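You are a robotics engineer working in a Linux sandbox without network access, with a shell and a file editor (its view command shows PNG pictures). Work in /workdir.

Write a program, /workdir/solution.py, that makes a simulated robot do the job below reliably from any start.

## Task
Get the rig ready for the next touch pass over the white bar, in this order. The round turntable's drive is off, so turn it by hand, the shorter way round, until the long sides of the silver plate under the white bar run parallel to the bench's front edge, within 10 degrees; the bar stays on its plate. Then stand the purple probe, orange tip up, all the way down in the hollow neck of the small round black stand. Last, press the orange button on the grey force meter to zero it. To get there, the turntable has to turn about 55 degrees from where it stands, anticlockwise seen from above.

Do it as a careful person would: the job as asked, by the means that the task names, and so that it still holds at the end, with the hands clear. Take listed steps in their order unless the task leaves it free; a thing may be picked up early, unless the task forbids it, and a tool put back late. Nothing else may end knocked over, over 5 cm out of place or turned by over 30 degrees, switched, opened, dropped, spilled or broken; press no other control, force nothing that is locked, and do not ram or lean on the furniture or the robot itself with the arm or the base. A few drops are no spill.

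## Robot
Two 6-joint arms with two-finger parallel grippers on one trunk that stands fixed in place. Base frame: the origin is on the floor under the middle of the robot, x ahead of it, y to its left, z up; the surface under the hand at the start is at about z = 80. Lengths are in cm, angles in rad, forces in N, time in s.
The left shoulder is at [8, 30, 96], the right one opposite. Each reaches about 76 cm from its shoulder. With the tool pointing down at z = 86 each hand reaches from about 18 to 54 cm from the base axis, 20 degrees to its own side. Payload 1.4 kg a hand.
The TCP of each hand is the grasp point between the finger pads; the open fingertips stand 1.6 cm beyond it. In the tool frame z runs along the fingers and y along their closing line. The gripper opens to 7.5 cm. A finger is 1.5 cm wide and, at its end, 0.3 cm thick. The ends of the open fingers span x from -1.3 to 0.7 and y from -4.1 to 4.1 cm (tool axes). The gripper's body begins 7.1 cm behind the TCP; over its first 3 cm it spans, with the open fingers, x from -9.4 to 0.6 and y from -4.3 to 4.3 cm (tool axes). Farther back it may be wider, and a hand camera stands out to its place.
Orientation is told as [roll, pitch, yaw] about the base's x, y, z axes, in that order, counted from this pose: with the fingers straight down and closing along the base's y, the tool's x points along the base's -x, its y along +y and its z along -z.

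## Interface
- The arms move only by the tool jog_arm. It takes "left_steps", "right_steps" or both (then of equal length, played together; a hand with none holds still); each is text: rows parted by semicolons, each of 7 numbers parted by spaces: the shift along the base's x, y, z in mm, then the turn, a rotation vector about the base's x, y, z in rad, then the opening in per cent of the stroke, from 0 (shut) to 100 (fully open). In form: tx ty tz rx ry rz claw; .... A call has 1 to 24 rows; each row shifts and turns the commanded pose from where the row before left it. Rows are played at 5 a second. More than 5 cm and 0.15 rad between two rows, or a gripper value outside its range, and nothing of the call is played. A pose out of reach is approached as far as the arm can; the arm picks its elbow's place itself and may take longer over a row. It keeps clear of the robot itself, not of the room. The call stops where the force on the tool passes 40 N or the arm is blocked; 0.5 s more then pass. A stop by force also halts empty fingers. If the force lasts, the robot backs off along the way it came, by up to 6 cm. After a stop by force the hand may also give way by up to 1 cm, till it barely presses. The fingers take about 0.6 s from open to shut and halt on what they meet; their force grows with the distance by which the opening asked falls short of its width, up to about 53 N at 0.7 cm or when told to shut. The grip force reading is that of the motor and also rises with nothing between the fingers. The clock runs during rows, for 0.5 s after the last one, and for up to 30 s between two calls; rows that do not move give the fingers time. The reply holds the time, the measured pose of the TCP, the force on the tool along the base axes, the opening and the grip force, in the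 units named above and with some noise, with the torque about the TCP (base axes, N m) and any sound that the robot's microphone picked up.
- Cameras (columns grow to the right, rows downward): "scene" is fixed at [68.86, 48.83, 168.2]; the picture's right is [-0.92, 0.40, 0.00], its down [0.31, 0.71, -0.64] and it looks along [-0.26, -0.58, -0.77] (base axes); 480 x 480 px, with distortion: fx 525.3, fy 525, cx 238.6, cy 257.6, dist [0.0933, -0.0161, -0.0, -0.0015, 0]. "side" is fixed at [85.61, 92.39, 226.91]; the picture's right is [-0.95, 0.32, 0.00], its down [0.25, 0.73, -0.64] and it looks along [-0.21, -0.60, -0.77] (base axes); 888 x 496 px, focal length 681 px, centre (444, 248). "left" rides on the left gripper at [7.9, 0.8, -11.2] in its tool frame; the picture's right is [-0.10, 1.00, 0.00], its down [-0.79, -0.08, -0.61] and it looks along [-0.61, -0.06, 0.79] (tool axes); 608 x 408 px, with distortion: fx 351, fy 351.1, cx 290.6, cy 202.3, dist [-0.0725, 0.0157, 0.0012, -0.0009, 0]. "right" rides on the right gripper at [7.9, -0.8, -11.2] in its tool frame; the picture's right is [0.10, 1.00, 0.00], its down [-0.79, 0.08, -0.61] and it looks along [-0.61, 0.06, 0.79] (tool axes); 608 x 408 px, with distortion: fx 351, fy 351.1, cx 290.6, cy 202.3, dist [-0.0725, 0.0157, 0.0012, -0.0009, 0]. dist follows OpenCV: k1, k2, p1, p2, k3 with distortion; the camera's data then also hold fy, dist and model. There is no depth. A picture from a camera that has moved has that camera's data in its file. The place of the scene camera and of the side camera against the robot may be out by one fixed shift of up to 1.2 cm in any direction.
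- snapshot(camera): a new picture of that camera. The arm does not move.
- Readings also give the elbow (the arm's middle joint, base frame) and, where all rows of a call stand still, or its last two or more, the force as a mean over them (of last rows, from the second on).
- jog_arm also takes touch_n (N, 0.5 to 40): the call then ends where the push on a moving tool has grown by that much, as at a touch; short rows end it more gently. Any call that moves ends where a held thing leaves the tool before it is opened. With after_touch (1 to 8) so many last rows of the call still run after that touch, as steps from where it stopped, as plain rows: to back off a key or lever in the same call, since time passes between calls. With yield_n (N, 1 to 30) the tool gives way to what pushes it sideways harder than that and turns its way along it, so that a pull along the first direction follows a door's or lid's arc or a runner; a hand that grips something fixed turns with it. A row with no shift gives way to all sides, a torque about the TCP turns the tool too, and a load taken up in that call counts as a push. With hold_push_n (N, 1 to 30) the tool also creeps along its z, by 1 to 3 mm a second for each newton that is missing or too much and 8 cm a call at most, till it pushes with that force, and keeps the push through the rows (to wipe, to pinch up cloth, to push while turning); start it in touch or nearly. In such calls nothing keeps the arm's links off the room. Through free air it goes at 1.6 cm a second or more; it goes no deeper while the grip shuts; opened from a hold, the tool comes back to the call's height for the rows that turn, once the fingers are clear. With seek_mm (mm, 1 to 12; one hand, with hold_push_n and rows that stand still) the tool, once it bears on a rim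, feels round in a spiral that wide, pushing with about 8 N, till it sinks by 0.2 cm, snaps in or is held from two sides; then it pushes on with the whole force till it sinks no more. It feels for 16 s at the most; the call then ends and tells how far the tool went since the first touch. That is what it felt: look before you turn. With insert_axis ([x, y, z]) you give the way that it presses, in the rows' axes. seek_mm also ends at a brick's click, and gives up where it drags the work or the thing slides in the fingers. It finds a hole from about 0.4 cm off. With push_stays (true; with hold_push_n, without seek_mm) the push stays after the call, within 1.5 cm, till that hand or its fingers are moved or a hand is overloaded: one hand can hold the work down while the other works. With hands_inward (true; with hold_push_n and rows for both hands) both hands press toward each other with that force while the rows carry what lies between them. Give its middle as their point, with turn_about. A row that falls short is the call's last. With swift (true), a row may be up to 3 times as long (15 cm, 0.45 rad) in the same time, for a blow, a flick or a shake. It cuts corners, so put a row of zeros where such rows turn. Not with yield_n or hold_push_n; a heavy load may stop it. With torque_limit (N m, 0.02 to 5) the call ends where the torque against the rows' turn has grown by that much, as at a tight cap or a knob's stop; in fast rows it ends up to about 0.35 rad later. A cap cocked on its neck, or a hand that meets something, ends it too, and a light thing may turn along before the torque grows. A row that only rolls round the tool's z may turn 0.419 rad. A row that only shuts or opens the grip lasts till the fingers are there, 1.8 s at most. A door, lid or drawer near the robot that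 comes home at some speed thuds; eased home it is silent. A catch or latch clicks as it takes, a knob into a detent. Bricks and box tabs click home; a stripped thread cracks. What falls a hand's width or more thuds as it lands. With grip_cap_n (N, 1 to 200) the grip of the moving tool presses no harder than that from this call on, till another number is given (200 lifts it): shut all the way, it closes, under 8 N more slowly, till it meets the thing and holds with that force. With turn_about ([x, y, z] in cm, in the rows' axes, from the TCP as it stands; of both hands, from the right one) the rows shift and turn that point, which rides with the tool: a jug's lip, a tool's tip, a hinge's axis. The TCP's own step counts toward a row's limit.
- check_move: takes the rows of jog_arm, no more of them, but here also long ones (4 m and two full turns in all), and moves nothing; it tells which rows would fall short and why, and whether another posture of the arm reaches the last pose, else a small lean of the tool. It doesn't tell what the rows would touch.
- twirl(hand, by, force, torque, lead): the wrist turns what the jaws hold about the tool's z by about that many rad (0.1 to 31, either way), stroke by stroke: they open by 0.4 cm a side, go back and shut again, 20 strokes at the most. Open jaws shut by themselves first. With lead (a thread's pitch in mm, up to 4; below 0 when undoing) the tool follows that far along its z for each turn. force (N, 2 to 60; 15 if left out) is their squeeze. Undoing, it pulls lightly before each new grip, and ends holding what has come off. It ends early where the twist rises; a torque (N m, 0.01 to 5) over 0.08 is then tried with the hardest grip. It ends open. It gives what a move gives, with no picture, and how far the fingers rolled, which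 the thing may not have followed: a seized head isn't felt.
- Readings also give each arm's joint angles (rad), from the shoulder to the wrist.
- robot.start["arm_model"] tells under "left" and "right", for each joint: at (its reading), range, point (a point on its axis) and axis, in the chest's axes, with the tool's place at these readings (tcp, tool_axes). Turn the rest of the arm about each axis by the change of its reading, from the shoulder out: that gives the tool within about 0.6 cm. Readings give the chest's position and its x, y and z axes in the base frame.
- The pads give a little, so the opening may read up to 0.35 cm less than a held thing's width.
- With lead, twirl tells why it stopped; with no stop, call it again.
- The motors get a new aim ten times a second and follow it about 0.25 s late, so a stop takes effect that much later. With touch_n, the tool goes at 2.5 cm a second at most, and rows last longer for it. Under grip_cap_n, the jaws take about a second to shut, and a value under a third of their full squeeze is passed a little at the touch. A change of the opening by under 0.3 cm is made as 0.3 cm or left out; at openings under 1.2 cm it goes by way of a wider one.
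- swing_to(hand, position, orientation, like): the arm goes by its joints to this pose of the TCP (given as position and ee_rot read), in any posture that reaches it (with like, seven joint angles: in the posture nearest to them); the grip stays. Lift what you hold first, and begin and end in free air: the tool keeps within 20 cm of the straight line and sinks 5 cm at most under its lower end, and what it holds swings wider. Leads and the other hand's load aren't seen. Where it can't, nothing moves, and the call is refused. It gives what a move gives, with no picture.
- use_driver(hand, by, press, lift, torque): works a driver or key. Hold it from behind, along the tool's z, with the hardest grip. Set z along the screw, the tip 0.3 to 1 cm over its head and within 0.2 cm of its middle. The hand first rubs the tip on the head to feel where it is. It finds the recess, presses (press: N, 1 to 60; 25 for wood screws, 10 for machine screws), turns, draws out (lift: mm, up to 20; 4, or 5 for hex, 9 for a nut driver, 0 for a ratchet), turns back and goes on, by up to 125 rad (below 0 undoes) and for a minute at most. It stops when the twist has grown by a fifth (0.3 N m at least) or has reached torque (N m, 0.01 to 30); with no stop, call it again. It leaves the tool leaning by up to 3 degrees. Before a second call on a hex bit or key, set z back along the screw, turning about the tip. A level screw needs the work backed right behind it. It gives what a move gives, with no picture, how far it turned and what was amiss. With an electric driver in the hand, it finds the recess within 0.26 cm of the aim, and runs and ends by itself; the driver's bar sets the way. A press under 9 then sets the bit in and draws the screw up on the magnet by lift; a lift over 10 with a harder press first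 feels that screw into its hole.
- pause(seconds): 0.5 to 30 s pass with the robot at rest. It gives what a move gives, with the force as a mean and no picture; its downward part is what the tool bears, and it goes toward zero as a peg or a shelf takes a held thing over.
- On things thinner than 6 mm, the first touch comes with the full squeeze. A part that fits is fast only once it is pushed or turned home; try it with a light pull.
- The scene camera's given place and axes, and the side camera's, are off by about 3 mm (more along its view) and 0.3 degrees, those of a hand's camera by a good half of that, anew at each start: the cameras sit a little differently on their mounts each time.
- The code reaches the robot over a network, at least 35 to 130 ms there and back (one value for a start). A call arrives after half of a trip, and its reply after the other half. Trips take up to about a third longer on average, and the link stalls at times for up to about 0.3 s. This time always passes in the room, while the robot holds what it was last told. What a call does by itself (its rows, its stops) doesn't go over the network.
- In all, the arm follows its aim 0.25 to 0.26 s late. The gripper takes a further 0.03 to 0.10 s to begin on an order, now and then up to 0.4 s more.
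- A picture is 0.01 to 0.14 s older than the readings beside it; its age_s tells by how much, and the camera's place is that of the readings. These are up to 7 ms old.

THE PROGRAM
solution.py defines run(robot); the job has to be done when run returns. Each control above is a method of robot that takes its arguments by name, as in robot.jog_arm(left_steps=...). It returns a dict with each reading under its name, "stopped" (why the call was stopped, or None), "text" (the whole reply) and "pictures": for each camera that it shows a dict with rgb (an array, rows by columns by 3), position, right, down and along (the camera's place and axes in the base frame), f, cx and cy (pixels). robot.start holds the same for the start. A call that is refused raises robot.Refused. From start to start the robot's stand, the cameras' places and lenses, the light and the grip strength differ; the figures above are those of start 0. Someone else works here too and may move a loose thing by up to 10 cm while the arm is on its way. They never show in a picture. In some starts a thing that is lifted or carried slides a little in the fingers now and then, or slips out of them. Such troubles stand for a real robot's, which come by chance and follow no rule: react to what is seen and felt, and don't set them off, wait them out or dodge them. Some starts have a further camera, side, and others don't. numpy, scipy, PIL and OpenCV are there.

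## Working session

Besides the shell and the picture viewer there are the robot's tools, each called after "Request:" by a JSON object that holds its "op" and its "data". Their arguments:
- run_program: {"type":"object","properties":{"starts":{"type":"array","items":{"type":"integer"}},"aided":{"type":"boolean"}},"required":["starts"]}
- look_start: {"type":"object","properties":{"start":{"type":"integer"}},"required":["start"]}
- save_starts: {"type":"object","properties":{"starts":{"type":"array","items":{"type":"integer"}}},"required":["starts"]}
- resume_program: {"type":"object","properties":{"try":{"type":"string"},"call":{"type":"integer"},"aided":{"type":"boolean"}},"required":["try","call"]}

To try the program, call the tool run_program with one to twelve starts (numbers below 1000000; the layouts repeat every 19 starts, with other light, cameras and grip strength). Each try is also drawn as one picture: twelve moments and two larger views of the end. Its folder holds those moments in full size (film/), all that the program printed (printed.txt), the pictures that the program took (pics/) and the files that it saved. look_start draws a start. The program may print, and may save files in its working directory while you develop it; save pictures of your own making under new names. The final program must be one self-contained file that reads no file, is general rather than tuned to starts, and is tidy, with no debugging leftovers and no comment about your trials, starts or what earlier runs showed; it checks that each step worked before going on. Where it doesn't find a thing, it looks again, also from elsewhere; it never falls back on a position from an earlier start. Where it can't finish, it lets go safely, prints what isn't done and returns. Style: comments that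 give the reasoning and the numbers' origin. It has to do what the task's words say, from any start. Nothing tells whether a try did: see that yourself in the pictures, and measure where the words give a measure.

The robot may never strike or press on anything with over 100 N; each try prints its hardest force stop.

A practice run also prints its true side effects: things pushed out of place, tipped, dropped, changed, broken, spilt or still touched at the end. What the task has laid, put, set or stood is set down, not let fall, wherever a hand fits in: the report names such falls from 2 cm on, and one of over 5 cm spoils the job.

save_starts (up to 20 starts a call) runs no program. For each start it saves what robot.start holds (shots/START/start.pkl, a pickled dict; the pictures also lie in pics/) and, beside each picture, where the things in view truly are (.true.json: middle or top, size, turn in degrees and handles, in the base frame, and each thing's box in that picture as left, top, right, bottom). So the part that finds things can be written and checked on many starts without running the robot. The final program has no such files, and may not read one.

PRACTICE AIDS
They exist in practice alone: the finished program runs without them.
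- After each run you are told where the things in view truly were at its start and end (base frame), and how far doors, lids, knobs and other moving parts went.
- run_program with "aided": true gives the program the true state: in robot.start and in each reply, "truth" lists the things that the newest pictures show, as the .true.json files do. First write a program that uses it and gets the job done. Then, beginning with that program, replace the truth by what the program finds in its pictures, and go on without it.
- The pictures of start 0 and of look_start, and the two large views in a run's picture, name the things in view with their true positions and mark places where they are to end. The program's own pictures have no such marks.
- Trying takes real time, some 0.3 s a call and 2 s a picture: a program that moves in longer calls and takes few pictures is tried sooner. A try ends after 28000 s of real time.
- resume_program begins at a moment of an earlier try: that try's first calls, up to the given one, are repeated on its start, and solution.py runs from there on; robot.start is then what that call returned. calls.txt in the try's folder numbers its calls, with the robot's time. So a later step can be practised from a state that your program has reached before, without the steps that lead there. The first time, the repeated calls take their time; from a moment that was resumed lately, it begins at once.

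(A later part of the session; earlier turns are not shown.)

View /workdir/runs/049_start2007/film.png

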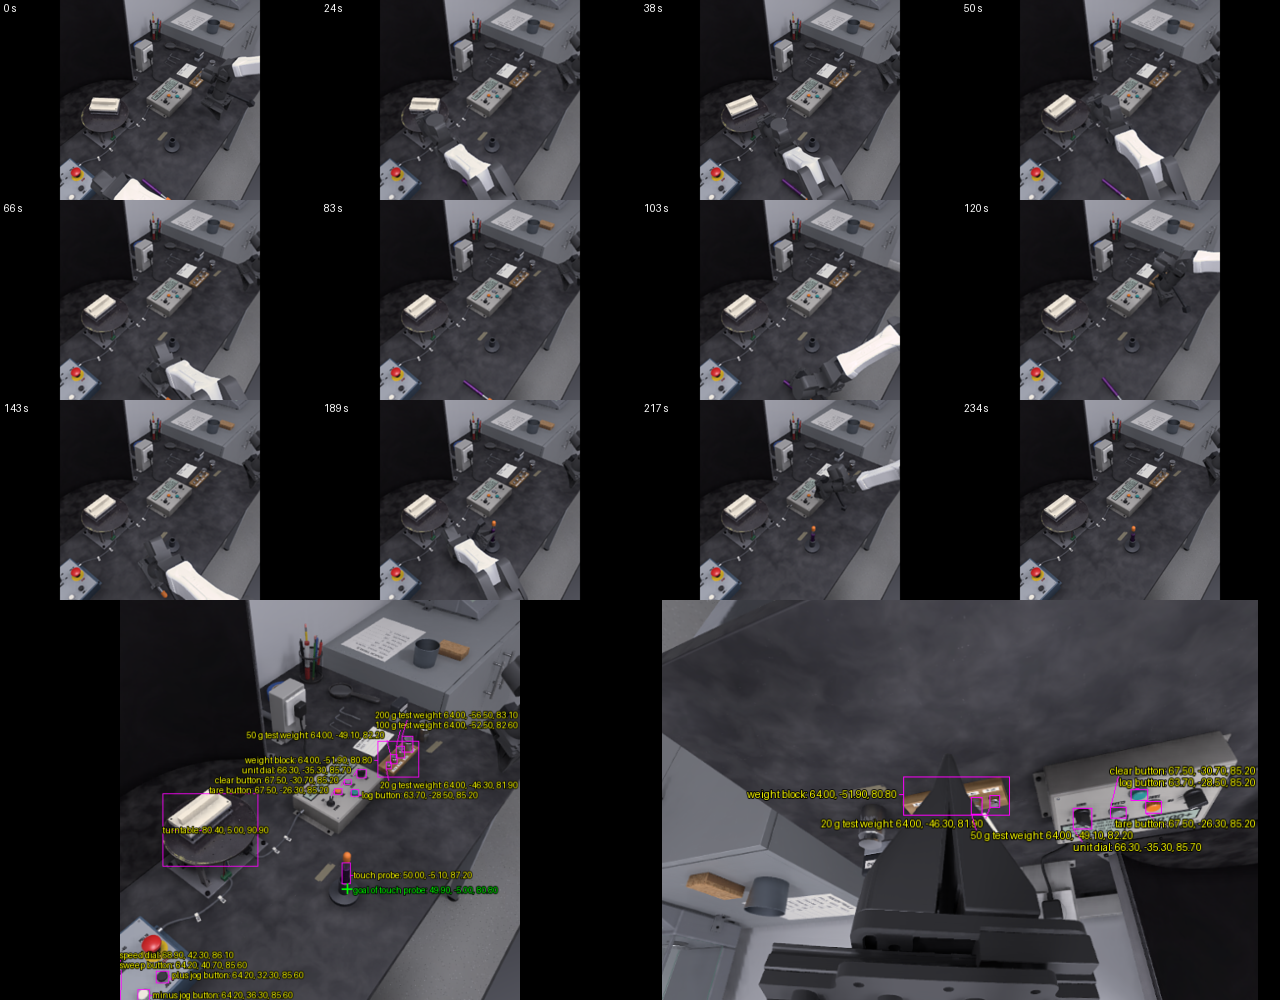

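Request:
{"op": "run_program", "data": {"starts": [3000,3001,3002,3003,3004,3005,3006,3007,3008,3009,3010,3011]}}

```text
start 3000: the program ran to its end; ended at 157 s after 109 calls; force stops 0; side effects: none; picture: runs/050_start3000/film.png
truly, at the start (base frame, cm): turntable middle [75.2, 4.7, 90.9], turned to 35.0 degrees (shut 0.0, open 90.0); touch probe middle [38.6, 15.0, 80.8], turned -90.0 degrees; probe stand well top [45.0, -5.0, 80.8], turned -90.0 degrees; tare button middle [62.5, -26.3, 85.2], slid to -0.0 (shut 0.0, open 0.4); rubber tip middle [32.1, 15.0, 80.8], turned -90.0 degrees; log button middle [58.7, -28.5, 85.2], slid to -0.0 (shut 0.0, open 0.4); plus jog button middle [59.2, 32.3, 85.6], slid to -0.0 (shut 0.0, open 0.4); minus jog button middle [59.2, 36.3, 85.6], slid to -0.0 (shut 0.0, open 0.4); unit dial middle [61.3, -35.3, 85.7], turned to -40.0 degrees (shut -40.0, open 40.0); sweep button middle [59.2, 40.7, 85.6], slid to -0.0 (shut 0.0, open 0.4); clear button middle [62.5, -30.7, 85.2], slid to -0.0 (shut 0.0, open 0.4); meter switch middle [61.3, -21.7, 85.7], turned to 60.0 degrees (shut 0.0, open 60.0); home button middle [59.2, 44.7, 85.6], slid to -0.0 (shut 0.0, open 0.4); stop knob middle [64.3, 29.9, 87.9], slid to 0.0 (shut 0.0, open 0.8); 20 g test weight middle [59.0, -46.3, 81.9], turned -90.0 degrees; probe stand middle [45.0, -5.0, 82.7], turned -90.0 degrees
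truly, at the end (base frame, cm): turntable middle [75.4, 5.0, 90.9], turned to 93.6 degrees (shut 0.0, open 90.0); touch probe middle [45.1, -5.1, 87.2], turned -173.0 degrees; probe stand well top [45.0, -5.2, 80.8], turned -90.0 degrees; tare button middle [62.5, -26.3, 85.2], slid to -0.0 (shut 0.0, open 0.4); home button middle [59.2, 44.7, 85.6], slid to -0.0 (shut 0.0, open 0.4); sweep button middle [59.2, 40.7, 85.6], slid to -0.0 (shut 0.0, open 0.4); go button middle [59.2, 48.7, 85.6], slid to -0.0 (shut 0.0, open 0.4); minus jog button middle [59.2, 36.3, 85.6], slid to -0.0 (shut 0.0, open 0.4); 20 g test weight middle [59.0, -46.3, 81.9], turned -90.0 degrees; 50 g test weight middle [59.0, -49.1, 82.2], turned -90.0 degrees; plus jog button middle [59.2, 32.3, 85.6], slid to -0.0 (shut 0.0, open 0.4); unit dial middle [61.3, -35.3, 85.7], turned to -40.0 degrees (shut -40.0, open 40.0); 100 g test weight middle [59.0, -52.5, 82.6], turned -90.0 degrees; log button middle [58.7, -28.5, 85.2], slid to -0.0 (shut 0.0, open 0.4); weight block middle [59.0, -51.9, 80.8], turned -90.0 degrees; 200 g test weight middle [59.0, -56.5, 83.1], turned -90.0 degrees
truly, parts that move: turntable turns from 0 (shut) to 90 (open) degrees: 35 at the start, 31.3 to 93.6 on the way, 93.6 at the end; tare button slides from 0 (shut) to 4 (open) mm: -0 at the start, -0 to 4 on the way, -0 at the end; log button slides from 0 (shut) to 4 (open) mm: -0 at the start, -0 to -0 on the way, -0 at the end; plus jog button slides from 0 (shut) to 4 (open) mm: -0 at the start, -0 to -0 on the way, -0 at the end; minus jog button slides from 0 (shut) to 4 (open) mm: -0 at the start, -0 to -0 on the way, -0 at the end; unit dial turns from -40 (shut) to 40 (open) degrees: -40 at the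 start, -40 to -40 on the way, -40 at the end; sweep button slides from 0 (shut) to 4 (open) mm: -0 at the start, -0 to -0 on the way, -0 at the end; clear button slides from 0 (shut) to 4 (open) mm: -0 at the start, -0 to -0 on the way, -0 at the end
Done: plate parallel to the front edge, probe in its stand, meter zeroed.

start 3001: the program ran to its end; ended at 141 s after 104 calls; force stops 0; side effects: none; picture: runs/050_start3001/film.png
truly, at the start (base frame, cm): turntable middle [75.2, 4.7, 90.9], turned to 35.0 degrees (shut 0.0, open 90.0); touch probe middle [38.6, 15.0, 80.8], turned -90.0 degrees; probe stand well top [45.0, -5.0, 80.8], turned -90.0 degrees; tare button middle [62.5, -26.3, 85.2], slid to -0.0 (shut 0.0, open 0.4); rubber tip middle [32.1, 15.0, 80.8], turned -90.0 degrees; log button middle [58.7, -28.5, 85.2], slid to -0.0 (shut 0.0, open 0.4); plus jog button middle [59.2, 32.3, 85.6], slid to -0.0 (shut 0.0, open 0.4); unit dial middle [61.3, -35.3, 85.7], turned to -40.0 degrees (shut -40.0, open 40.0); sweep button middle [59.2, 40.7, 85.6], slid to -0.0 (shut 0.0, open 0.4); clear button middle [62.5, -30.7, 85.2], slid to -0.0 (shut 0.0, open 0.4); meter switch middle [61.3, -21.7, 85.7], turned to 60.0 degrees (shut 0.0, open 60.0); stop knob middle [64.3, 29.9, 87.9], slid to 0.0 (shut 0.0, open 0.8); home button middle [59.2, 44.7, 85.6], slid to -0.0 (shut 0.0, open 0.4); 20 g test weight middle [59.0, -46.3, 81.9], turned -90.0 degrees; probe stand middle [45.0, -5.0, 82.7], turned -90.0 degrees; go button middle [59.2, 48.7, 85.6], slid to -0.0 (shut 0.0, open 0.4)
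truly, at the end (base frame, cm): turntable middle [75.4, 5.0, 90.9], turned to 94.2 degrees (shut 0.0, open 90.0); touch probe middle [44.9, -4.8, 87.2], turned -166.0 degrees; probe stand well top [45.0, -4.9, 80.8], turned -90.0 degrees; tare button middle [62.5, -26.3, 85.2], slid to -0.0 (shut 0.0, open 0.4); home button middle [59.2, 44.7, 85.6], slid to -0.0 (shut 0.0, open 0.4); sweep button middle [59.2, 40.7, 85.6], slid to -0.0 (shut 0.0, open 0.4); go button middle [59.2, 48.7, 85.6], slid to -0.0 (shut 0.0, open 0.4); 20 g test weight middle [59.0, -46.3, 81.9], turned -90.0 degrees; plus jog button middle [59.2, 32.3, 85.6], slid to -0.0 (shut 0.0, open 0.4); 50 g test weight middle [59.0, -49.1, 82.2], turned -90.0 degrees; unit dial middle [61.3, -35.3, 85.7], turned to -40.0 degrees (shut -40.0, open 40.0); 100 g test weight middle [59.0, -52.5, 82.6], turned -90.0 degrees; log button middle [58.7, -28.5, 85.2], slid to -0.0 (shut 0.0, open 0.4); weight block middle [59.0, -51.9, 80.8], turned -90.0 degrees; 200 g test weight middle [59.0, -56.5, 83.1], turned -90.0 degrees; speed dial middle [63.9, 42.3, 86.1], turned to 40.0 degrees (shut -40.0, open 40.0)
truly, parts that move: turntable turns from 0 (shut) to 90 (open) degrees: 35 at the start, 32.4 to 94.2 on the way, 94.2 at the end; tare button slides from 0 (shut) to 4 (open) mm: -0 at the start, -0 to 4 on the way, -0 at the end; log button slides from 0 (shut) to 4 (open) mm: -0 at the start, -0 to -0 on the way, -0 at the end; plus jog button slides from 0 (shut) to 4 (open) mm: -0 at the start, -0 to -0 on the way, -0 at the end; unit dial turns from -40 (shut) to 40 (open) degrees: -40 at the start, -40 to -40 on the way, -40 at the end; sweep button slides from 0 (shut) to 4 (open) mm: -0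 at the start, -0 to -0 on the way, -0 at the end; clear button slides from 0 (shut) to 4 (open) mm: -0 at the start, -0 to -0 on the way, -0 at the end; meter switch turns from 0 (shut) to 60 (open) degrees: 60 at the start, 60 to 60 on the way, 60 at the end
Done: plate parallel to the front edge, probe in its stand, meter zeroed.

start 3002: the program ran to its end; ended at 169 s after 114 calls; force stops 0; side effects: none; picture: runs/050_start3002/film.png
truly, at the start (base frame, cm): turntable middle [80.2, -0.3, 90.9], turned to 35.0 degrees (shut 0.0, open 90.0); touch probe middle [43.6, 10.0, 80.8], turned -90.0 degrees; probe stand well top [50.0, -10.0, 80.8], turned -90.0 degrees; tare button middle [67.5, -31.3, 85.2], slid to -0.0 (shut 0.0, open 0.4); rubber tip middle [37.1, 10.0, 80.8], turned -90.0 degrees; probe stand middle [50.0, -10.0, 82.7], turned -90.0 degrees; minus jog button middle [64.2, 31.3, 85.6], slid to -0.0 (shut 0.0, open 0.4); log button middle [63.7, -33.5, 85.2], slid to -0.0 (shut 0.0, open 0.4); plus jog button middle [64.2, 27.3, 85.6], slid to -0.0 (shut 0.0, open 0.4); sweep button middle [64.2, 35.7, 85.6], slid to -0.0 (shut 0.0, open 0.4); home button middle [64.2, 39.7, 85.6], slid to -0.0 (shut 0.0, open 0.4); meter switch middle [66.3, -26.7, 85.7], turned to 60.0 degrees (shut 0.0, open 60.0); go button middle [64.2, 43.7, 85.6], slid to -0.0 (shut 0.0, open 0.4); clear button middle [67.5, -35.7, 85.2], slid to -0.0 (shut 0.0, open 0.4); unit dial middle [66.3, -40.3, 85.7], turned to -40.0 degrees (shut -40.0, open 40.0); stop knob middle [69.3, 24.9, 87.9], slid to 0.0 (shut 0.0, open 0.8)
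truly, at the end (base frame, cm): turntable middle [80.4, 0.0, 90.9], turned to 89.8 degrees (shut 0.0, open 90.0); touch probe middle [48.4, -4.8, 83.7], turned -93.0 degrees; probe stand well top [50.0, -10.0, 80.8], turned -90.0 degrees; tare button middle [67.5, -31.3, 85.2], slid to -0.0 (shut 0.0, open 0.4); go button middle [64.2, 43.7, 85.6], slid to -0.0 (shut 0.0, open 0.4); home button middle [64.2, 39.7, 85.6], slid to -0.0 (shut 0.0, open 0.4); log button middle [63.7, -33.5, 85.2], slid to -0.0 (shut 0.0, open 0.4); sweep button middle [64.2, 35.7, 85.6], slid to -0.0 (shut 0.0, open 0.4); unit dial middle [66.3, -40.3, 85.7], turned to -40.0 degrees (shut -40.0, open 40.0); 20 g test weight middle [64.0, -51.3, 81.9], turned -90.0 degrees; minus jog button middle [64.2, 31.3, 85.6], slid to -0.0 (shut 0.0, open 0.4); 50 g test weight middle [64.0, -54.1, 82.2], turned -90.0 degrees; clear button middle [67.5, -35.7, 85.2], slid to -0.0 (shut 0.0, open 0.4); plus jog button middle [64.2, 27.3, 85.6], slid to -0.0 (shut 0.0, open 0.4); 100 g test weight middle [64.0, -57.5, 82.6], turned -90.0 degrees; rubber tip middle [48.5, -10.6, 86.6], turned -93.0 degrees
truly, parts that move: turntable turns from 0 (shut) to 90 (open) degrees: 35 at the start, 32.8 to 89.8 on the way, 89.8 at the end; tare button slides from 0 (shut) to 4 (open) mm: -0 at the start, -0 to -0 on the way, -0 at the end; minus jog button slides from 0 (shut) to 4 (open) mm: -0 at the start, -0 to -0 on the way, -0 at the end; log button slides from 0 (shut) to 4 (open) mm: -0 at the start, -0 to -0 on the way, -0 at the end; plus jog button slides from 0 (shut) to 4 (open) mm: -0 at the start, -0 to -0 on the way, -0 at the end; sweep button slides from 0 (shut) to 4 (open) mm: -0 at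 the start, -0 to -0 on the way, -0 at the end; home button slides from 0 (shut) to 4 (open) mm: -0 at the start, -0 to -0 on the way, -0 at the end; meter switch turns from 0 (shut) to 60 (open) degrees: 60 at the start, 60 to 60 on the way, 60 at the end
Not done: stand the probe, zero the meter, confirm that all still holds (the probe is out of reach).

start 3003: the program ran to its end; ended at 149 s after 109 calls; force stops 0; side effects: none; picture: runs/050_start3003/film.png
truly, at the start (base frame, cm): turntable middle [75.2, 9.7, 90.9], turned to 35.0 degrees (shut 0.0, open 90.0); touch probe middle [38.6, 20.0, 80.8], turned -90.0 degrees; probe stand well top [45.0, 0.0, 80.8], turned -90.0 degrees; tare button middle [62.5, -21.3, 85.2], slid to -0.0 (shut 0.0, open 0.4); rubber tip middle [32.1, 20.0, 80.8], turned -90.0 degrees; log button middle [58.7, -23.5, 85.2], slid to -0.0 (shut 0.0, open 0.4); plus jog button middle [59.2, 37.3, 85.6], slid to -0.0 (shut 0.0, open 0.4); unit dial middle [61.3, -30.3, 85.7], turned to -40.0 degrees (shut -40.0, open 40.0); minus jog button middle [59.2, 41.3, 85.6], slid to -0.0 (shut 0.0, open 0.4); 20 g test weight middle [59.0, -41.3, 81.9], turned -90.0 degrees; clear button middle [62.5, -25.7, 85.2], slid to -0.0 (shut 0.0, open 0.4); 50 g test weight middle [59.0, -44.1, 82.2], turned -90.0 degrees; stop knob middle [64.3, 34.9, 87.9], slid to 0.0 (shut 0.0, open 0.8); sweep button middle [59.2, 45.7, 85.6], slid to -0.0 (shut 0.0, open 0.4); meter switch middle [61.3, -16.7, 85.7], turned to 60.0 degrees (shut 0.0, open 60.0); weight block middle [59.0, -46.9, 80.8], turned -90.0 degrees
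truly, at the end (base frame, cm): turntable middle [75.4, 10.0, 90.9], turned to 93.4 degrees (shut 0.0, open 90.0); touch probe middle [45.4, 0.4, 87.2], turned 118.0 degrees; probe stand well top [45.3, 0.3, 80.8], turned -90.0 degrees; tare button middle [62.5, -21.3, 85.2], slid to -0.0 (shut 0.0, open 0.4); minus jog button middle [59.2, 41.3, 85.6], slid to -0.0 (shut 0.0, open 0.4); sweep button middle [59.2, 45.7, 85.6], slid to -0.0 (shut 0.0, open 0.4); plus jog button middle [59.2, 37.3, 85.6], slid to -0.0 (shut 0.0, open 0.4); 50 g test weight middle [59.0, -44.1, 82.2], turned -90.0 degrees; home button middle [59.2, 49.7, 85.6], slid to -0.0 (shut 0.0, open 0.4); 20 g test weight middle [59.0, -41.3, 81.9], turned -90.0 degrees; 100 g test weight middle [59.0, -47.5, 82.6], turned -90.0 degrees; 200 g test weight middle [59.0, -51.5, 83.1], turned -90.0 degrees; weight block middle [59.0, -46.9, 80.8], turned -90.0 degrees; go button middle [59.2, 53.7, 85.6], slid to -0.0 (shut 0.0, open 0.4); unit dial middle [61.3, -30.3, 85.7], turned to -40.0 degrees (shut -40.0, open 40.0); speed dial middle [63.9, 47.3, 86.1], turned to 40.0 degrees (shut -40.0, open 40.0)
truly, parts that move: turntable turns from 0 (shut) to 90 (open) degrees: 35 at the start, 31.9 to 93.4 on the way, 93.4 at the end; tare button slides from 0 (shut) to 4 (open) mm: -0 at the start, -0 to 4 on the way, -0 at the end; log button slides from 0 (shut) to 4 (open) mm: -0 at the start, -0 to -0 on the way, -0 at the end; plus jog button slides from 0 (shut) to 4 (open) mm: -0 at the start, -0 to -0 on the way, -0 at the end; unit dial turns from -40 (shut) to 40 (open) degrees: -40 at the start, -40 to -40 on the way, -40 at the end; minus jog button slides from 0 (shut) to 4 (open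) mm: -0 at the start, -0 to -0 on the way, -0 at the end; clear button slides from 0 (shut) to 4 (open) mm: -0 at the start, -0 to -0 on the way, -0 at the end; stop knob slides from 0 (shut) to 8 (open) mm: 0 at the start, 0 to 0 on the way, 0 at the end
Done: plate parallel to the front edge, probe in its stand, meter zeroed.

start 3004: the program ran to its end; ended at 158 s after 111 calls; force stops 0; side effects: none; picture: runs/050_start3004/film.png
truly, at the start (base frame, cm): turntable middle [80.2, 4.7, 90.9], turned to 35.0 degrees (shut 0.0, open 90.0); touch probe middle [43.6, 15.0, 80.8], turned -90.0 degrees; probe stand well top [50.0, -5.0, 80.8], turned -90.0 degrees; tare button middle [67.5, -26.3, 85.2], slid to -0.0 (shut 0.0, open 0.4); rubber tip middle [37.1, 15.0, 80.8], turned -90.0 degrees; log button middle [63.7, -28.5, 85.2], slid to -0.0 (shut 0.0, open 0.4); plus jog button middle [64.2, 32.3, 85.6], slid to -0.0 (shut 0.0, open 0.4); minus jog button middle [64.2, 36.3, 85.6], slid to -0.0 (shut 0.0, open 0.4); sweep button middle [64.2, 40.7, 85.6], slid to -0.0 (shut 0.0, open 0.4); unit dial middle [66.3, -35.3, 85.7], turned to -40.0 degrees (shut -40.0, open 40.0); probe stand middle [50.0, -5.0, 82.7], turned -90.0 degrees; meter switch middle [66.3, -21.7, 85.7], turned to 60.0 degrees (shut 0.0, open 60.0); clear button middle [67.5, -30.7, 85.2], slid to -0.0 (shut 0.0, open 0.4); home button middle [64.2, 44.7, 85.6], slid to -0.0 (shut 0.0, open 0.4); stop knob middle [69.3, 29.9, 87.9], slid to 0.0 (shut 0.0, open 0.8); 20 g test weight middle [64.0, -46.3, 81.9], turned -90.0 degrees
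truly, at the end (base frame, cm): turntable middle [80.4, 5.0, 90.9], turned to 89.4 degrees (shut 0.0, open 90.0); touch probe middle [50.1, -5.0, 87.2], turned -174.0 degrees; probe stand well top [50.0, -5.1, 80.8], turned -90.0 degrees; tare button middle [67.5, -26.3, 85.2], slid to -0.0 (shut 0.0, open 0.4); home button middle [64.2, 44.7, 85.6], slid to -0.0 (shut 0.0, open 0.4); sweep button middle [64.2, 40.7, 85.6], slid to -0.0 (shut 0.0, open 0.4); go button middle [64.2, 48.7, 85.6], slid to -0.0 (shut 0.0, open 0.4); minus jog button middle [64.2, 36.3, 85.6], slid to -0.0 (shut 0.0, open 0.4); plus jog button middle [64.2, 32.3, 85.6], slid to -0.0 (shut 0.0, open 0.4); 20 g test weight middle [64.0, -46.3, 81.9], turned -90.0 degrees; 50 g test weight middle [64.0, -49.1, 82.2], turned -90.0 degrees; 100 g test weight middle [64.0, -52.5, 82.6], turned -90.0 degrees; unit dial middle [66.3, -35.3, 85.7], turned to -40.0 degrees (shut -40.0, open 40.0); log button middle [63.7, -28.5, 85.2], slid to -0.0 (shut 0.0, open 0.4); weight block middle [64.0, -51.9, 80.8], turned -90.0 degrees; 200 g test weight middle [64.0, -56.5, 83.1], turned -90.0 degrees
truly, parts that move: turntable turns from 0 (shut) to 90 (open) degrees: 35 at the start, 33.4 to 89.9 on the way, 89.4 at the end; tare button slides from 0 (shut) to 4 (open) mm: -0 at the start, -0 to 4 on the way, -0 at the end; log button slides from 0 (shut) to 4 (open) mm: -0 at the start, -0 to -0 on the way, -0 at the end; plus jog button slides from 0 (shut) to 4 (open) mm: -0 at the start, -0 to -0 on the way, -0 at the end; minus jog button slides from 0 (shut) to 4 (open) mm: -0 at the start, -0 to -0 on the way, -0 at the end; sweep button slides from 0 (shut) to 4 (open) mm: -0 at the start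, -0 to -0 on the way, -0 at the end; unit dial turns from -40 (shut) to 40 (open) degrees: -40 at the start, -40 to -40 on the way, -40 at the end; meter switch turns from 0 (shut) to 60 (open) degrees: 60 at the start, 60 to 60 on the way, 60 at the end
Done: plate parallel to the front edge, probe in its stand, meter zeroed.

start 3005: the program ran to its end; ended at 154 s after 110 calls; force stops 0; side effects: none; picture: runs/050_start3005/film.png
truly, at the start (base frame, cm): turntable middle [75.2, 4.7, 90.9], turned to 35.0 degrees (shut 0.0, open 90.0); touch probe middle [38.6, 15.0, 80.8], turned -90.0 degrees; probe stand well top [45.0, -5.0, 80.8], turned -90.0 degrees; tare button middle [62.5, -26.3, 85.2], slid to -0.0 (shut 0.0, open 0.4); rubber tip middle [32.1, 15.0, 80.8], turned -90.0 degrees; log button middle [58.7, -28.5, 85.2], slid to -0.0 (shut 0.0, open 0.4); plus jog button middle [59.2, 32.3, 85.6], slid to -0.0 (shut 0.0, open 0.4); minus jog button middle [59.2, 36.3, 85.6], slid to -0.0 (shut 0.0, open 0.4); unit dial middle [61.3, -35.3, 85.7], turned to -40.0 degrees (shut -40.0, open 40.0); sweep button middle [59.2, 40.7, 85.6], slid to -0.0 (shut 0.0, open 0.4); clear button middle [62.5, -30.7, 85.2], slid to -0.0 (shut 0.0, open 0.4); meter switch middle [61.3, -21.7, 85.7], turned to 60.0 degrees (shut 0.0, open 60.0); stop knob middle [64.3, 29.9, 87.9], slid to 0.0 (shut 0.0, open 0.8); home button middle [59.2, 44.7, 85.6], slid to -0.0 (shut 0.0, open 0.4); 20 g test weight middle [59.0, -46.3, 81.9], turned -90.0 degrees; probe stand middle [45.0, -5.0, 82.7], turned -90.0 degrees
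truly, at the end (base frame, cm): turntable middle [75.4, 5.0, 90.9], turned to 90.5 degrees (shut 0.0, open 90.0); touch probe middle [45.4, -4.6, 87.2], turned -166.0 degrees; probe stand well top [45.4, -4.7, 80.8], turned -88.0 degrees; tare button middle [62.5, -26.3, 85.2], slid to -0.0 (shut 0.0, open 0.4); home button middle [59.2, 44.7, 85.6], slid to -0.0 (shut 0.0, open 0.4); go button middle [59.2, 48.7, 85.6], slid to -0.0 (shut 0.0, open 0.4); 20 g test weight middle [59.0, -46.3, 81.9], turned -90.0 degrees; 50 g test weight middle [59.0, -49.1, 82.2], turned -90.0 degrees; plus jog button middle [59.2, 32.3, 85.6], slid to -0.0 (shut 0.0, open 0.4); unit dial middle [61.3, -35.3, 85.7], turned to -40.0 degrees (shut -40.0, open 40.0); 100 g test weight middle [59.0, -52.5, 82.6], turned -90.0 degrees; log button middle [58.7, -28.5, 85.2], slid to -0.0 (shut 0.0, open 0.4); weight block middle [59.0, -51.9, 80.8], turned -90.0 degrees; 200 g test weight middle [59.0, -56.5, 83.1], turned -90.0 degrees; speed dial middle [63.9, 42.3, 86.1], turned to 40.0 degrees (shut -40.0, open 40.0); drive switch middle [63.9, 48.3, 86.1], turned to 0.0 degrees (shut 0.0, open 60.0)
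truly, parts that move: turntable turns from 0 (shut) to 90 (open) degrees: 35 at the start, 32.1 to 90.5 on the way, 90.5 at the end; tare button slides from 0 (shut) to 4 (open) mm: -0 at the start, -0 to 4 on the way, -0 at the end; log button slides from 0 (shut) to 4 (open) mm: -0 at the start, -0 to -0 on the way, -0 at the end; plus jog button slides from 0 (shut) to 4 (open) mm: -0 at the start, -0 to -0 on the way, -0 at the end; minus jog button slides from 0 (shut) to 4 (open) mm: -0 at the start, -0 to -0 on the way, -0 at the end; unit dial turns from -40 (shut) to 40 (open) degrees: -40 at the start, -40 to -40 on the way, -40 at the end; sweep button slides from 0 (shut) to 4 (open) mm: -0 at the start, -0 to -0 on the way, -0 at the end; clear button slides from 0 (shut) to 4 (open) mm: -0 at the start, -0 to -0 on the way, -0 at the end
Done: plate parallel to the front edge, probe in its stand, meter zeroed.

start 3006: the program ran to its end; ended at 169 s after 121 calls; force stops 0; side effects: none; picture: runs/050_start3006/film.png
truly, at the start (base frame, cm): turntable middle [80.2, -0.3, 90.9], turned to 35.0 degrees (shut 0.0, open 90.0); touch probe middle [43.6, 10.0, 80.8], turned -90.0 degrees; probe stand well top [50.0, -10.0, 80.8], turned -90.0 degrees; tare button middle [67.5, -31.3, 85.2], slid to -0.0 (shut 0.0, open 0.4); rubber tip middle [37.1, 10.0, 80.8], turned -90.0 degrees; probe stand middle [50.0, -10.0, 82.7], turned -90.0 degrees; minus jog button middle [64.2, 31.3, 85.6], slid to -0.0 (shut 0.0, open 0.4); plus jog button middle [64.2, 27.3, 85.6], slid to -0.0 (shut 0.0, open 0.4); log button middle [63.7, -33.5, 85.2], slid to -0.0 (shut 0.0, open 0.4); sweep button middle [64.2, 35.7, 85.6], slid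 to -0.0 (shut 0.0, open 0.4); home button middle [64.2, 39.7, 85.6], slid to -0.0 (shut 0.0, open 0.4); meter switch middle [66.3, -26.7, 85.7], turned to 60.0 degrees (shut 0.0, open 60.0); go button middle [64.2, 43.7, 85.6], slid to -0.0 (shut 0.0, open 0.4); clear button middle [67.5, -35.7, 85.2], slid to -0.0 (shut 0.0, open 0.4); unit dial middle [66.3, -40.3, 85.7], turned to -40.0 degrees (shut -40.0, open 40.0); stop knob middle [69.3, 24.9, 87.9], slid to 0.0 (shut 0.0, open 0.8)
truly, at the end (base frame, cm): turntable middle [80.4, 0.0, 90.9], turned to 92.2 degrees (shut 0.0, open 90.0); touch probe middle [50.1, -9.9, 87.2], turned 177.0 degrees; probe stand well top [50.0, -10.0, 80.8], turned -90.0 degrees; tare button middle [67.5, -31.3, 85.2], slid to -0.0 (shut 0.0, open 0.4); go button middle [64.2, 43.7, 85.6], slid to -0.0 (shut 0.0, open 0.4); home button middle [64.2, 39.7, 85.6], slid to -0.0 (shut 0.0, open 0.4); log button middle [63.7, -33.5, 85.2], slid to -0.0 (shut 0.0, open 0.4); sweep button middle [64.2, 35.7, 85.6], slid to -0.0 (shut 0.0, open 0.4); unit dial middle [66.3, -40.3, 85.7], turned to -40.0 degrees (shut -40.0, open 40.0); 20 g test weight middle [64.0, -51.3, 81.9], turned -90.0 degrees; minus jog button middle [64.2, 31.3, 85.6], slid to -0.0 (shut 0.0, open 0.4); 50 g test weight middle [64.0, -54.1, 82.2], turned -90.0 degrees; clear button middle [67.5, -35.7, 85.2], slid to -0.0 (shut 0.0, open 0.4); 100 g test weight middle [64.0, -57.5, 82.6], turned -90.0 degrees; plus jog button middle [64.2, 27.3, 85.6], slid to -0.0 (shut 0.0, open 0.4); rubber tip middle [50.1, -9.9, 93.7], turned 177.0 degrees
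truly, parts that move: turntable turns from 0 (shut) to 90 (open) degrees: 35 at the start, 33.5 to 92.2 on the way, 92.2 at the end; tare button slides from 0 (shut) to 4 (open) mm: -0 at the start, -0 to 4 on the way, -0 at the end; minus jog button slides from 0 (shut) to 4 (open) mm: -0 at the start, -0 to -0 on the way, -0 at the end; plus jog button slides from 0 (shut) to 4 (open) mm: -0 at the start, -0 to -0 on the way, -0 at the end; log button slides from 0 (shut) to 4 (open) mm: -0 at the start, -0 to -0 on the way, -0 at the end; sweep button slides from 0 (shut) to 4 (open) mm: -0 at the start, -0 to -0 on the way, -0 at the end; home button slides from 0 (shut) to 4 (open) mm: -0 at the start, -0 to -0 on the way, -0 at the end; meter switch turns from 0 (shut) to 60 (open) degrees: 60 at the start, 60 to 60 on the way, 60 at the end
Done: plate parallel to the front edge, probe in its stand, meter zeroed.

start 3007: the program ran to its end; ended at 139 s after 110 calls; force stops 0; side effects: none; picture: runs/050_start3007/film.png
truly, at the start (base frame, cm): turntable middle [75.2, 9.7, 90.9], turned to 35.0 degrees (shut 0.0, open 90.0); touch probe middle [38.6, 20.0, 80.8], turned -90.0 degrees; probe stand well top [45.0, 0.0, 80.8], turned -90.0 degrees; tare button middle [62.5, -21.3, 85.2], slid to -0.0 (shut 0.0, open 0.4); rubber tip middle [32.1, 20.0, 80.8], turned -90.0 degrees; log button middle [58.7, -23.5, 85.2], slid to -0.0 (shut 0.0, open 0.4); plus jog button middle [59.2, 37.3, 85.6], slid to -0.0 (shut 0.0, open 0.4); unit dial middle [61.3, -30.3, 85.7], turned to -40.0 degrees (shut -40.0, open 40.0); minus jog button middle [59.2, 41.3, 85.6], slid to -0.0 (shut 0.0, open 0.4); clear button middle [62.5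, -25.7, 85.2], slid to -0.0 (shut 0.0, open 0.4); 50 g test weight middle [59.0, -44.1, 82.2], turned -90.0 degrees; stop knob middle [64.3, 34.9, 87.9], slid to 0.0 (shut 0.0, open 0.8); sweep button middle [59.2, 45.7, 85.6], slid to -0.0 (shut 0.0, open 0.4); meter switch middle [61.3, -16.7, 85.7], turned to 60.0 degrees (shut 0.0, open 60.0); weight block middle [59.0, -46.9, 80.8], turned -90.0 degrees; 100 g test weight middle [59.0, -47.5, 82.6], turned -90.0 degrees
truly, at the end (base frame, cm): turntable middle [75.4, 10.0, 90.9], turned to 93.2 degrees (shut 0.0, open 90.0); touch probe middle [45.2, -0.9, 87.2], turned -8.0 degrees; probe stand well top [45.2, -0.7, 80.8], turned -93.0 degrees; tare button middle [62.5, -21.3, 85.2], slid to -0.0 (shut 0.0, open 0.4); minus jog button middle [59.2, 41.3, 85.6], slid to -0.0 (shut 0.0, open 0.4); sweep button middle [59.2, 45.7, 85.6], slid to -0.0 (shut 0.0, open 0.4); plus jog button middle [59.2, 37.3, 85.6], slid to -0.0 (shut 0.0, open 0.4); home button middle [59.2, 49.7, 85.6], slid to -0.0 (shut 0.0, open 0.4); 50 g test weight middle [59.0, -44.1, 82.2], turned -90.0 degrees; go button middle [59.2, 53.7, 85.6], slid to -0.0 (shut 0.0, open 0.4); 100 g test weight middle [59.0, -47.5, 82.6], turned -90.0 degrees; 20 g test weight middle [59.0, -41.3, 81.9], turned -90.0 degrees; 200 g test weight middle [59.0, -51.5, 83.1], turned -90.0 degrees; weight block middle [59.0, -46.9, 80.8], turned -90.0 degrees; speed dial middle [63.9, 47.3, 86.1], turned to 40.0 degrees (shut -40.0, open 40.0); unit dial middle [61.3, -30.3, 85.7], turned to -40.0 degrees (shut -40.0, open 40.0)
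truly, parts that move: turntable turns from 0 (shut) to 90 (open) degrees: 35 at the start, 32.8 to 93.2 on the way, 93.2 at the end; tare button slides from 0 (shut) to 4 (open) mm: -0 at the start, -0 to 4 on the way, -0 at the end; log button slides from 0 (shut) to 4 (open) mm: -0 at the start, -0 to -0 on the way, -0 at the end; plus jog button slides from 0 (shut) to 4 (open) mm: -0 at the start, -0 to -0 on the way, -0 at the end; unit dial turns from -40 (shut) to 40 (open) degrees: -40 at the start, -40 to -40 on the way, -40 at the end; minus jog button slides from 0 (shut) to 4 (open) mm: -0 at the start, -0 to -0 on the way, -0 at the end; clear button slides from 0 (shut) to 4 (open) mm: -0 at the start, -0 to -0 on the way, -0 at the end; stop knob slides from 0 (shut) to 8 (open) mm: 0 at the start, 0 to 0 on the way, 0 at the end
Done: plate parallel to the front edge, probe in its stand, meter zeroed.

start 3008: the program ran to its end; ended at 146 s after 110 calls; force stops 0; side effects: none; picture: runs/050_start3008/film.png
truly, at the start (base frame, cm): turntable middle [80.2, 4.7, 90.9], turned to 35.0 degrees (shut 0.0, open 90.0); touch probe middle [43.6, 15.0, 80.8], turned -90.0 degrees; probe stand well top [50.0, -5.0, 80.8], turned -90.0 degrees; tare button middle [67.5, -26.3, 85.2], slid to -0.0 (shut 0.0, open 0.4); rubber tip middle [37.1, 15.0, 80.8], turned -90.0 degrees; log button middle [63.7, -28.5, 85.2], slid to -0.0 (shut 0.0, open 0.4); plus jog button middle [64.2, 32.3, 85.6], slid to -0.0 (shut 0.0, open 0.4); minus jog button middle [64.2, 36.3, 85.6], slid to -0.0 (shut 0.0, open 0.4); sweep button middle [64.2, 40.7, 85.6], slid to -0.0 (shut 0.0, open 0.4); unit dial middle [66.3, -35.3, 85.7],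 turned to -40.0 degrees (shut -40.0, open 40.0); clear button middle [67.5, -30.7, 85.2], slid to -0.0 (shut 0.0, open 0.4); meter switch middle [66.3, -21.7, 85.7], turned to 60.0 degrees (shut 0.0, open 60.0); probe stand middle [50.0, -5.0, 82.7], turned -90.0 degrees; home button middle [64.2, 44.7, 85.6], slid to -0.0 (shut 0.0, open 0.4); stop knob middle [69.3, 29.9, 87.9], slid to 0.0 (shut 0.0, open 0.8); 20 g test weight middle [64.0, -46.3, 81.9], turned -90.0 degrees
truly, at the end (base frame, cm): turntable middle [80.4, 5.0, 90.9], turned to 91.9 degrees (shut 0.0, open 90.0); touch probe middle [50.1, -4.8, 87.2], turned 93.0 degrees; probe stand well top [50.0, -5.0, 80.8], turned -90.0 degrees; tare button middle [67.5, -26.3, 85.2], slid to -0.0 (shut 0.0, open 0.4); go button middle [64.2, 48.7, 85.6], slid to -0.0 (shut 0.0, open 0.4); 20 g test weight middle [64.0, -46.3, 81.9], turned -90.0 degrees; 50 g test weight middle [64.0, -49.1, 82.2], turned -90.0 degrees; plus jog button middle [64.2, 32.3, 85.6], slid to -0.0 (shut 0.0, open 0.4); unit dial middle [66.3, -35.3, 85.7], turned to -40.0 degrees (shut -40.0, open 40.0); 100 g test weight middle [64.0, -52.5, 82.6], turned -90.0 degrees; log button middle [63.7, -28.5, 85.2], slid to -0.0 (shut 0.0, open 0.4); weight block middle [64.0, -51.9, 80.8], turned -90.0 degrees; 200 g test weight middle [64.0, -56.5, 83.1], turned -90.0 degrees; drive switch middle [68.9, 48.3, 86.1], turned to 0.0 degrees (shut 0.0, open 60.0); clear button middle [67.5, -30.7, 85.2], slid to -0.0 (shut 0.0, open 0.4); stop knob middle [69.3, 29.9, 87.9], slid to 0.0 (shut 0.0, open 0.8)
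truly, parts that move: turntable turns from 0 (shut) to 90 (open) degrees: 35 at the start, 32.7 to 91.9 on the way, 91.9 at the end; tare button slides from 0 (shut) to 4 (open) mm: -0 at the start, -0 to 4 on the way, -0 at the end; log button slides from 0 (shut) to 4 (open) mm: -0 at the start, -0 to -0 on the way, -0 at the end; plus jog button slides from 0 (shut) to 4 (open) mm: -0 at the start, -0 to -0 on the way, -0 at the end; minus jog button slides from 0 (shut) to 4 (open) mm: -0 at the start, -0 to -0 on the way, -0 at the end; sweep button slides from 0 (shut) to 4 (open) mm: -0 at the start, -0 to -0 on the way, -0 at the end; unit dial turns from -40 (shut) to 40 (open) degrees: -40 at the start, -40 to -40 on the way, -40 at the end; clear button slides from 0 (shut) to 4 (open) mm: -0 at the start, -0 to -0 on the way, -0 at the end
Done: plate parallel to the front edge, probe in its stand, meter zeroed.

start 3009: the program ran to its end; ended at 147 s after 110 calls; force stops 0; side effects: none; picture: runs/050_start3009/film.png
truly, at the start (base frame, cm): turntable middle [75.2, 4.7, 90.9], turned to 35.0 degrees (shut 0.0, open 90.0); touch probe middle [38.6, 15.0, 80.8], turned -90.0 degrees; probe stand well top [45.0, -5.0, 80.8], turned -90.0 degrees; tare button middle [62.5, -26.3, 85.2], slid to -0.0 (shut 0.0, open 0.4); rubber tip middle [32.1, 15.0, 80.8], turned -90.0 degrees; log button middle [58.7, -28.5, 85.2], slid to -0.0 (shut 0.0, open 0.4); plus jog button middle [59.2, 32.3, 85.6], slid to -0.0 (shut 0.0, open 0.4); minus jog button middle [59.2, 36.3, 85.6], slid to -0.0 (shut 0.0, open 0.4); unit dial middle [61.3, -35.3, 85.7], turned to -40.0 degrees (shut -40.0, open 40.0); sweep button middle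 [59.2, 40.7, 85.6], slid to -0.0 (shut 0.0, open 0.4); clear button middle [62.5, -30.7, 85.2], slid to -0.0 (shut 0.0, open 0.4); meter switch middle [61.3, -21.7, 85.7], turned to 60.0 degrees (shut 0.0, open 60.0); home button middle [59.2, 44.7, 85.6], slid to -0.0 (shut 0.0, open 0.4); stop knob middle [64.3, 29.9, 87.9], slid to 0.0 (shut 0.0, open 0.8); 20 g test weight middle [59.0, -46.3, 81.9], turned -90.0 degrees; probe stand middle [45.0, -5.0, 82.7], turned -90.0 degrees
truly, at the end (base frame, cm): turntable middle [75.4, 5.0, 90.9], turned to 94.2 degrees (shut 0.0, open 90.0); touch probe middle [45.2, -4.5, 87.2], turned -163.0 degrees; probe stand well top [45.2, -4.6, 80.8], turned -89.0 degrees; tare button middle [62.5, -26.3, 85.2], slid to -0.0 (shut 0.0, open 0.4); home button middle [59.2, 44.7, 85.6], slid to -0.0 (shut 0.0, open 0.4); sweep button middle [59.2, 40.7, 85.6], slid to -0.0 (shut 0.0, open 0.4); minus jog button middle [59.2, 36.3, 85.6], slid to -0.0 (shut 0.0, open 0.4); 20 g test weight middle [59.0, -46.3, 81.9], turned -90.0 degrees; 50 g test weight middle [59.0, -49.1, 82.2], turned -90.0 degrees; plus jog button middle [59.2, 32.3, 85.6], slid to -0.0 (shut 0.0, open 0.4); unit dial middle [61.3, -35.3, 85.7], turned to -40.0 degrees (shut -40.0, open 40.0); 100 g test weight middle [59.0, -52.5, 82.6], turned -90.0 degrees; log button middle [58.7, -28.5, 85.2], slid to -0.0 (shut 0.0, open 0.4); weight block middle [59.0, -51.9, 80.8], turned -90.0 degrees; 200 g test weight middle [59.0, -56.5, 83.1], turned -90.0 degrees; speed dial middle [63.9, 42.3, 86.1], turned to 40.0 degrees (shut -40.0, open 40.0)
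truly, parts that move: turntable turns from 0 (shut) to 90 (open) degrees: 35 at the start, 32.6 to 94.2 on the way, 94.2 at the end; tare button slides from 0 (shut) to 4 (open) mm: -0 at the start, -0 to 4 on the way, -0 at the end; log button slides from 0 (shut) to 4 (open) mm: -0 at the start, -0 to -0 on the way, -0 at the end; plus jog button slides from 0 (shut) to 4 (open) mm: -0 at the start, -0 to -0 on the way, -0 at the end; minus jog button slides from 0 (shut) to 4 (open) mm: -0 at the start, -0 to -0 on the way, -0 at the end; unit dial turns from -40 (shut) to 40 (open) degrees: -40 at the start, -40 to -40 on the way, -40 at the end; sweep button slides from 0 (shut) to 4 (open) mm: -0 at the start, -0 to -0 on the way, -0 at the end; clear button slides from 0 (shut) to 4 (open) mm: -0 at the start, -0 to -0 on the way, -0 at the end
Done: plate parallel to the front edge, probe in its stand, meter zeroed.

start 3010: the program ran to its end; ended at 160 s after 111 calls; force stops 0; side effects: none; picture: runs/050_start3010/film.png
truly, at the start (base frame, cm): turntable middle [80.2, -0.3, 90.9], turned to 35.0 degrees (shut 0.0, open 90.0); touch probe middle [43.6, 10.0, 80.8], turned -90.0 degrees; probe stand well top [50.0, -10.0, 80.8], turned -90.0 degrees; tare button middle [67.5, -31.3, 85.2], slid to -0.0 (shut 0.0, open 0.4); rubber tip middle [37.1, 10.0, 80.8], turned -90.0 degrees; probe stand middle [50.0, -10.0, 82.7], turned -90.0 degrees; log button middle [63.7, -33.5, 85.2], slid to -0.0 (shut 0.0, open 0.4); minus jog button middle [64.2, 31.3, 85.6], slid to -0.0 (shut 0.0, open 0.4); plus jog button middle [64.2, 27.3, 85.6], slid to -0.0 (shut 0.0, open 0.4); sweep button middle [64.2, 35.7, 85.6], slid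 to -0.0 (shut 0.0, open 0.4); home button middle [64.2, 39.7, 85.6], slid to -0.0 (shut 0.0, open 0.4); meter switch middle [66.3, -26.7, 85.7], turned to 60.0 degrees (shut 0.0, open 60.0); go button middle [64.2, 43.7, 85.6], slid to -0.0 (shut 0.0, open 0.4); clear button middle [67.5, -35.7, 85.2], slid to -0.0 (shut 0.0, open 0.4); unit dial middle [66.3, -40.3, 85.7], turned to -40.0 degrees (shut -40.0, open 40.0); stop knob middle [69.3, 24.9, 87.9], slid to 0.0 (shut 0.0, open 0.8)
truly, at the end (base frame, cm): turntable middle [80.4, 0.0, 90.9], turned to 89.0 degrees (shut 0.0, open 90.0); touch probe middle [50.1, -9.5, 87.2], turned 176.0 degrees; probe stand well top [50.1, -9.7, 80.8], turned -91.0 degrees; tare button middle [67.5, -31.3, 85.2], slid to -0.0 (shut 0.0, open 0.4); go button middle [64.2, 43.7, 85.6], slid to -0.0 (shut 0.0, open 0.4); log button middle [63.7, -33.5, 85.2], slid to -0.0 (shut 0.0, open 0.4); home button middle [64.2, 39.7, 85.6], slid to -0.0 (shut 0.0, open 0.4); sweep button middle [64.2, 35.7, 85.6], slid to -0.0 (shut 0.0, open 0.4); unit dial middle [66.3, -40.3, 85.7], turned to -40.0 degrees (shut -40.0, open 40.0); 20 g test weight middle [64.0, -51.3, 81.9], turned -90.0 degrees; minus jog button middle [64.2, 31.3, 85.6], slid to -0.0 (shut 0.0, open 0.4); 50 g test weight middle [64.0, -54.1, 82.2], turned -90.0 degrees; clear button middle [67.5, -35.7, 85.2], slid to -0.0 (shut 0.0, open 0.4); 100 g test weight middle [64.0, -57.5, 82.6], turned -90.0 degrees; plus jog button middle [64.2, 27.3, 85.6], slid to -0.0 (shut 0.0, open 0.4); weight block middle [64.0, -56.9, 80.8], turned -90.0 degrees
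truly, parts that move: turntable turns from 0 (shut) to 90 (open) degrees: 35 at the start, 34.2 to 89.1 on the way, 89 at the end; tare button slides from 0 (shut) to 4 (open) mm: -0 at the start, -0 to 4 on the way, -0 at the end; log button slides from 0 (shut) to 4 (open) mm: -0 at the start, -0 to -0 on the way, -0 at the end; minus jog button slides from 0 (shut) to 4 (open) mm: -0 at the start, -0 to -0 on the way, -0 at the end; plus jog button slides from 0 (shut) to 4 (open) mm: -0 at the start, -0 to -0 on the way, -0 at the end; sweep button slides from 0 (shut) to 4 (open) mm: -0 at the start, -0 to -0 on the way, -0 at the end; home button slides from 0 (shut) to 4 (open) mm: -0 at the start, -0 to -0 on the way, -0 at the end; meter switch turns from 0 (shut) to 60 (open) degrees: 60 at the start, 60 to 60 on the way, 60 at the end
Done: plate parallel to the front edge, probe in its stand, meter zeroed.

start 3011: the program ran to its end; ended at 151 s after 112 calls; force stops 0; side effects: none; picture: runs/050_start3011/film.png
truly, at the start (base frame, cm): turntable middle [75.2, 9.7, 90.9], turned to 35.0 degrees (shut 0.0, open 90.0); touch probe middle [38.6, 20.0, 80.8], turned -90.0 degrees; probe stand well top [45.0, 0.0, 80.8], turned -90.0 degrees; tare button middle [62.5, -21.3, 85.2], slid to -0.0 (shut 0.0, open 0.4); rubber tip middle [32.1, 20.0, 80.8], turned -90.0 degrees; log button middle [58.7, -23.5, 85.2], slid to -0.0 (shut 0.0, open 0.4); plus jog button middle [59.2, 37.3, 85.6], slid to -0.0 (shut 0.0, open 0.4); unit dial middle [61.3, -30.3, 85.7], turned to -40.0 degrees (shut -40.0, open 40.0); minus jog button middle [59.2, 41.3, 85.6], slid to -0.0 (shut 0.0, open 0.4); clear button middle [62.5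, -25.7, 85.2], slid to -0.0 (shut 0.0, open 0.4); 50 g test weight middle [59.0, -44.1, 82.2], turned -90.0 degrees; stop knob middle [64.3, 34.9, 87.9], slid to 0.0 (shut 0.0, open 0.8); sweep button middle [59.2, 45.7, 85.6], slid to -0.0 (shut 0.0, open 0.4); meter switch middle [61.3, -16.7, 85.7], turned to 60.0 degrees (shut 0.0, open 60.0); weight block middle [59.0, -46.9, 80.8], turned -90.0 degrees; 100 g test weight middle [59.0, -47.5, 82.6], turned -90.0 degrees
truly, at the end (base frame, cm): turntable middle [75.4, 10.0, 90.9], turned to 90.8 degrees (shut 0.0, open 90.0); touch probe middle [45.5, 0.1, 87.2], turned 112.0 degrees; probe stand well top [45.4, 0.0, 80.8], turned -89.0 degrees; tare button middle [62.5, -21.3, 85.2], slid to -0.0 (shut 0.0, open 0.4); minus jog button middle [59.2, 41.3, 85.6], slid to -0.0 (shut 0.0, open 0.4); sweep button middle [59.2, 45.7, 85.6], slid to -0.0 (shut 0.0, open 0.4); plus jog button middle [59.2, 37.3, 85.6], slid to -0.0 (shut 0.0, open 0.4); home button middle [59.2, 49.7, 85.6], slid to -0.0 (shut 0.0, open 0.4); 50 g test weight middle [59.0, -44.1, 82.2], turned -90.0 degrees; 20 g test weight middle [59.0, -41.3, 81.9], turned -90.0 degrees; 100 g test weight middle [59.0, -47.5, 82.6], turned -90.0 degrees; 200 g test weight middle [59.0, -51.5, 83.1], turned -90.0 degrees; go button middle [59.2, 53.7, 85.6], slid to -0.0 (shut 0.0, open 0.4); weight block middle [59.0, -46.9, 80.8], turned -90.0 degrees; unit dial middle [61.3, -30.3, 85.7], turned to -40.0 degrees (shut -40.0, open 40.0); speed dial middle [63.9, 47.3, 86.1], turned to 40.0 degrees (shut -40.0, open 40.0)
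truly, parts that move: turntable turns from 0 (shut) to 90 (open) degrees: 35 at the start, 32.2 to 90.8 on the way, 90.8 at the end; tare button slides from 0 (shut) to 4 (open) mm: -0 at the start, -0 to 4 on the way, -0 at the end; log button slides from 0 (shut) to 4 (open) mm: -0 at the start, -0 to -0 on the way, -0 at the end; plus jog button slides from 0 (shut) to 4 (open) mm: -0 at the start, -0 to -0 on the way, -0 at the end; unit dial turns from -40 (shut) to 40 (open) degrees: -40 at the start, -40 to -40 on the way, -40 at the end; minus jog button slides from 0 (shut) to 4 (open) mm: -0 at the start, -0 to -0 on the way, -0 at the end; clear button slides from 0 (shut) to 4 (open) mm: -0 at the start, -0 to -0 on the way, -0 at the end; stop knob slides from 0 (shut) to 8 (open) mm: 0 at the start, 0 to 0 on the way, 0 at the end
Done: plate parallel to the front edge, probe in its stand, meter zeroed.
```

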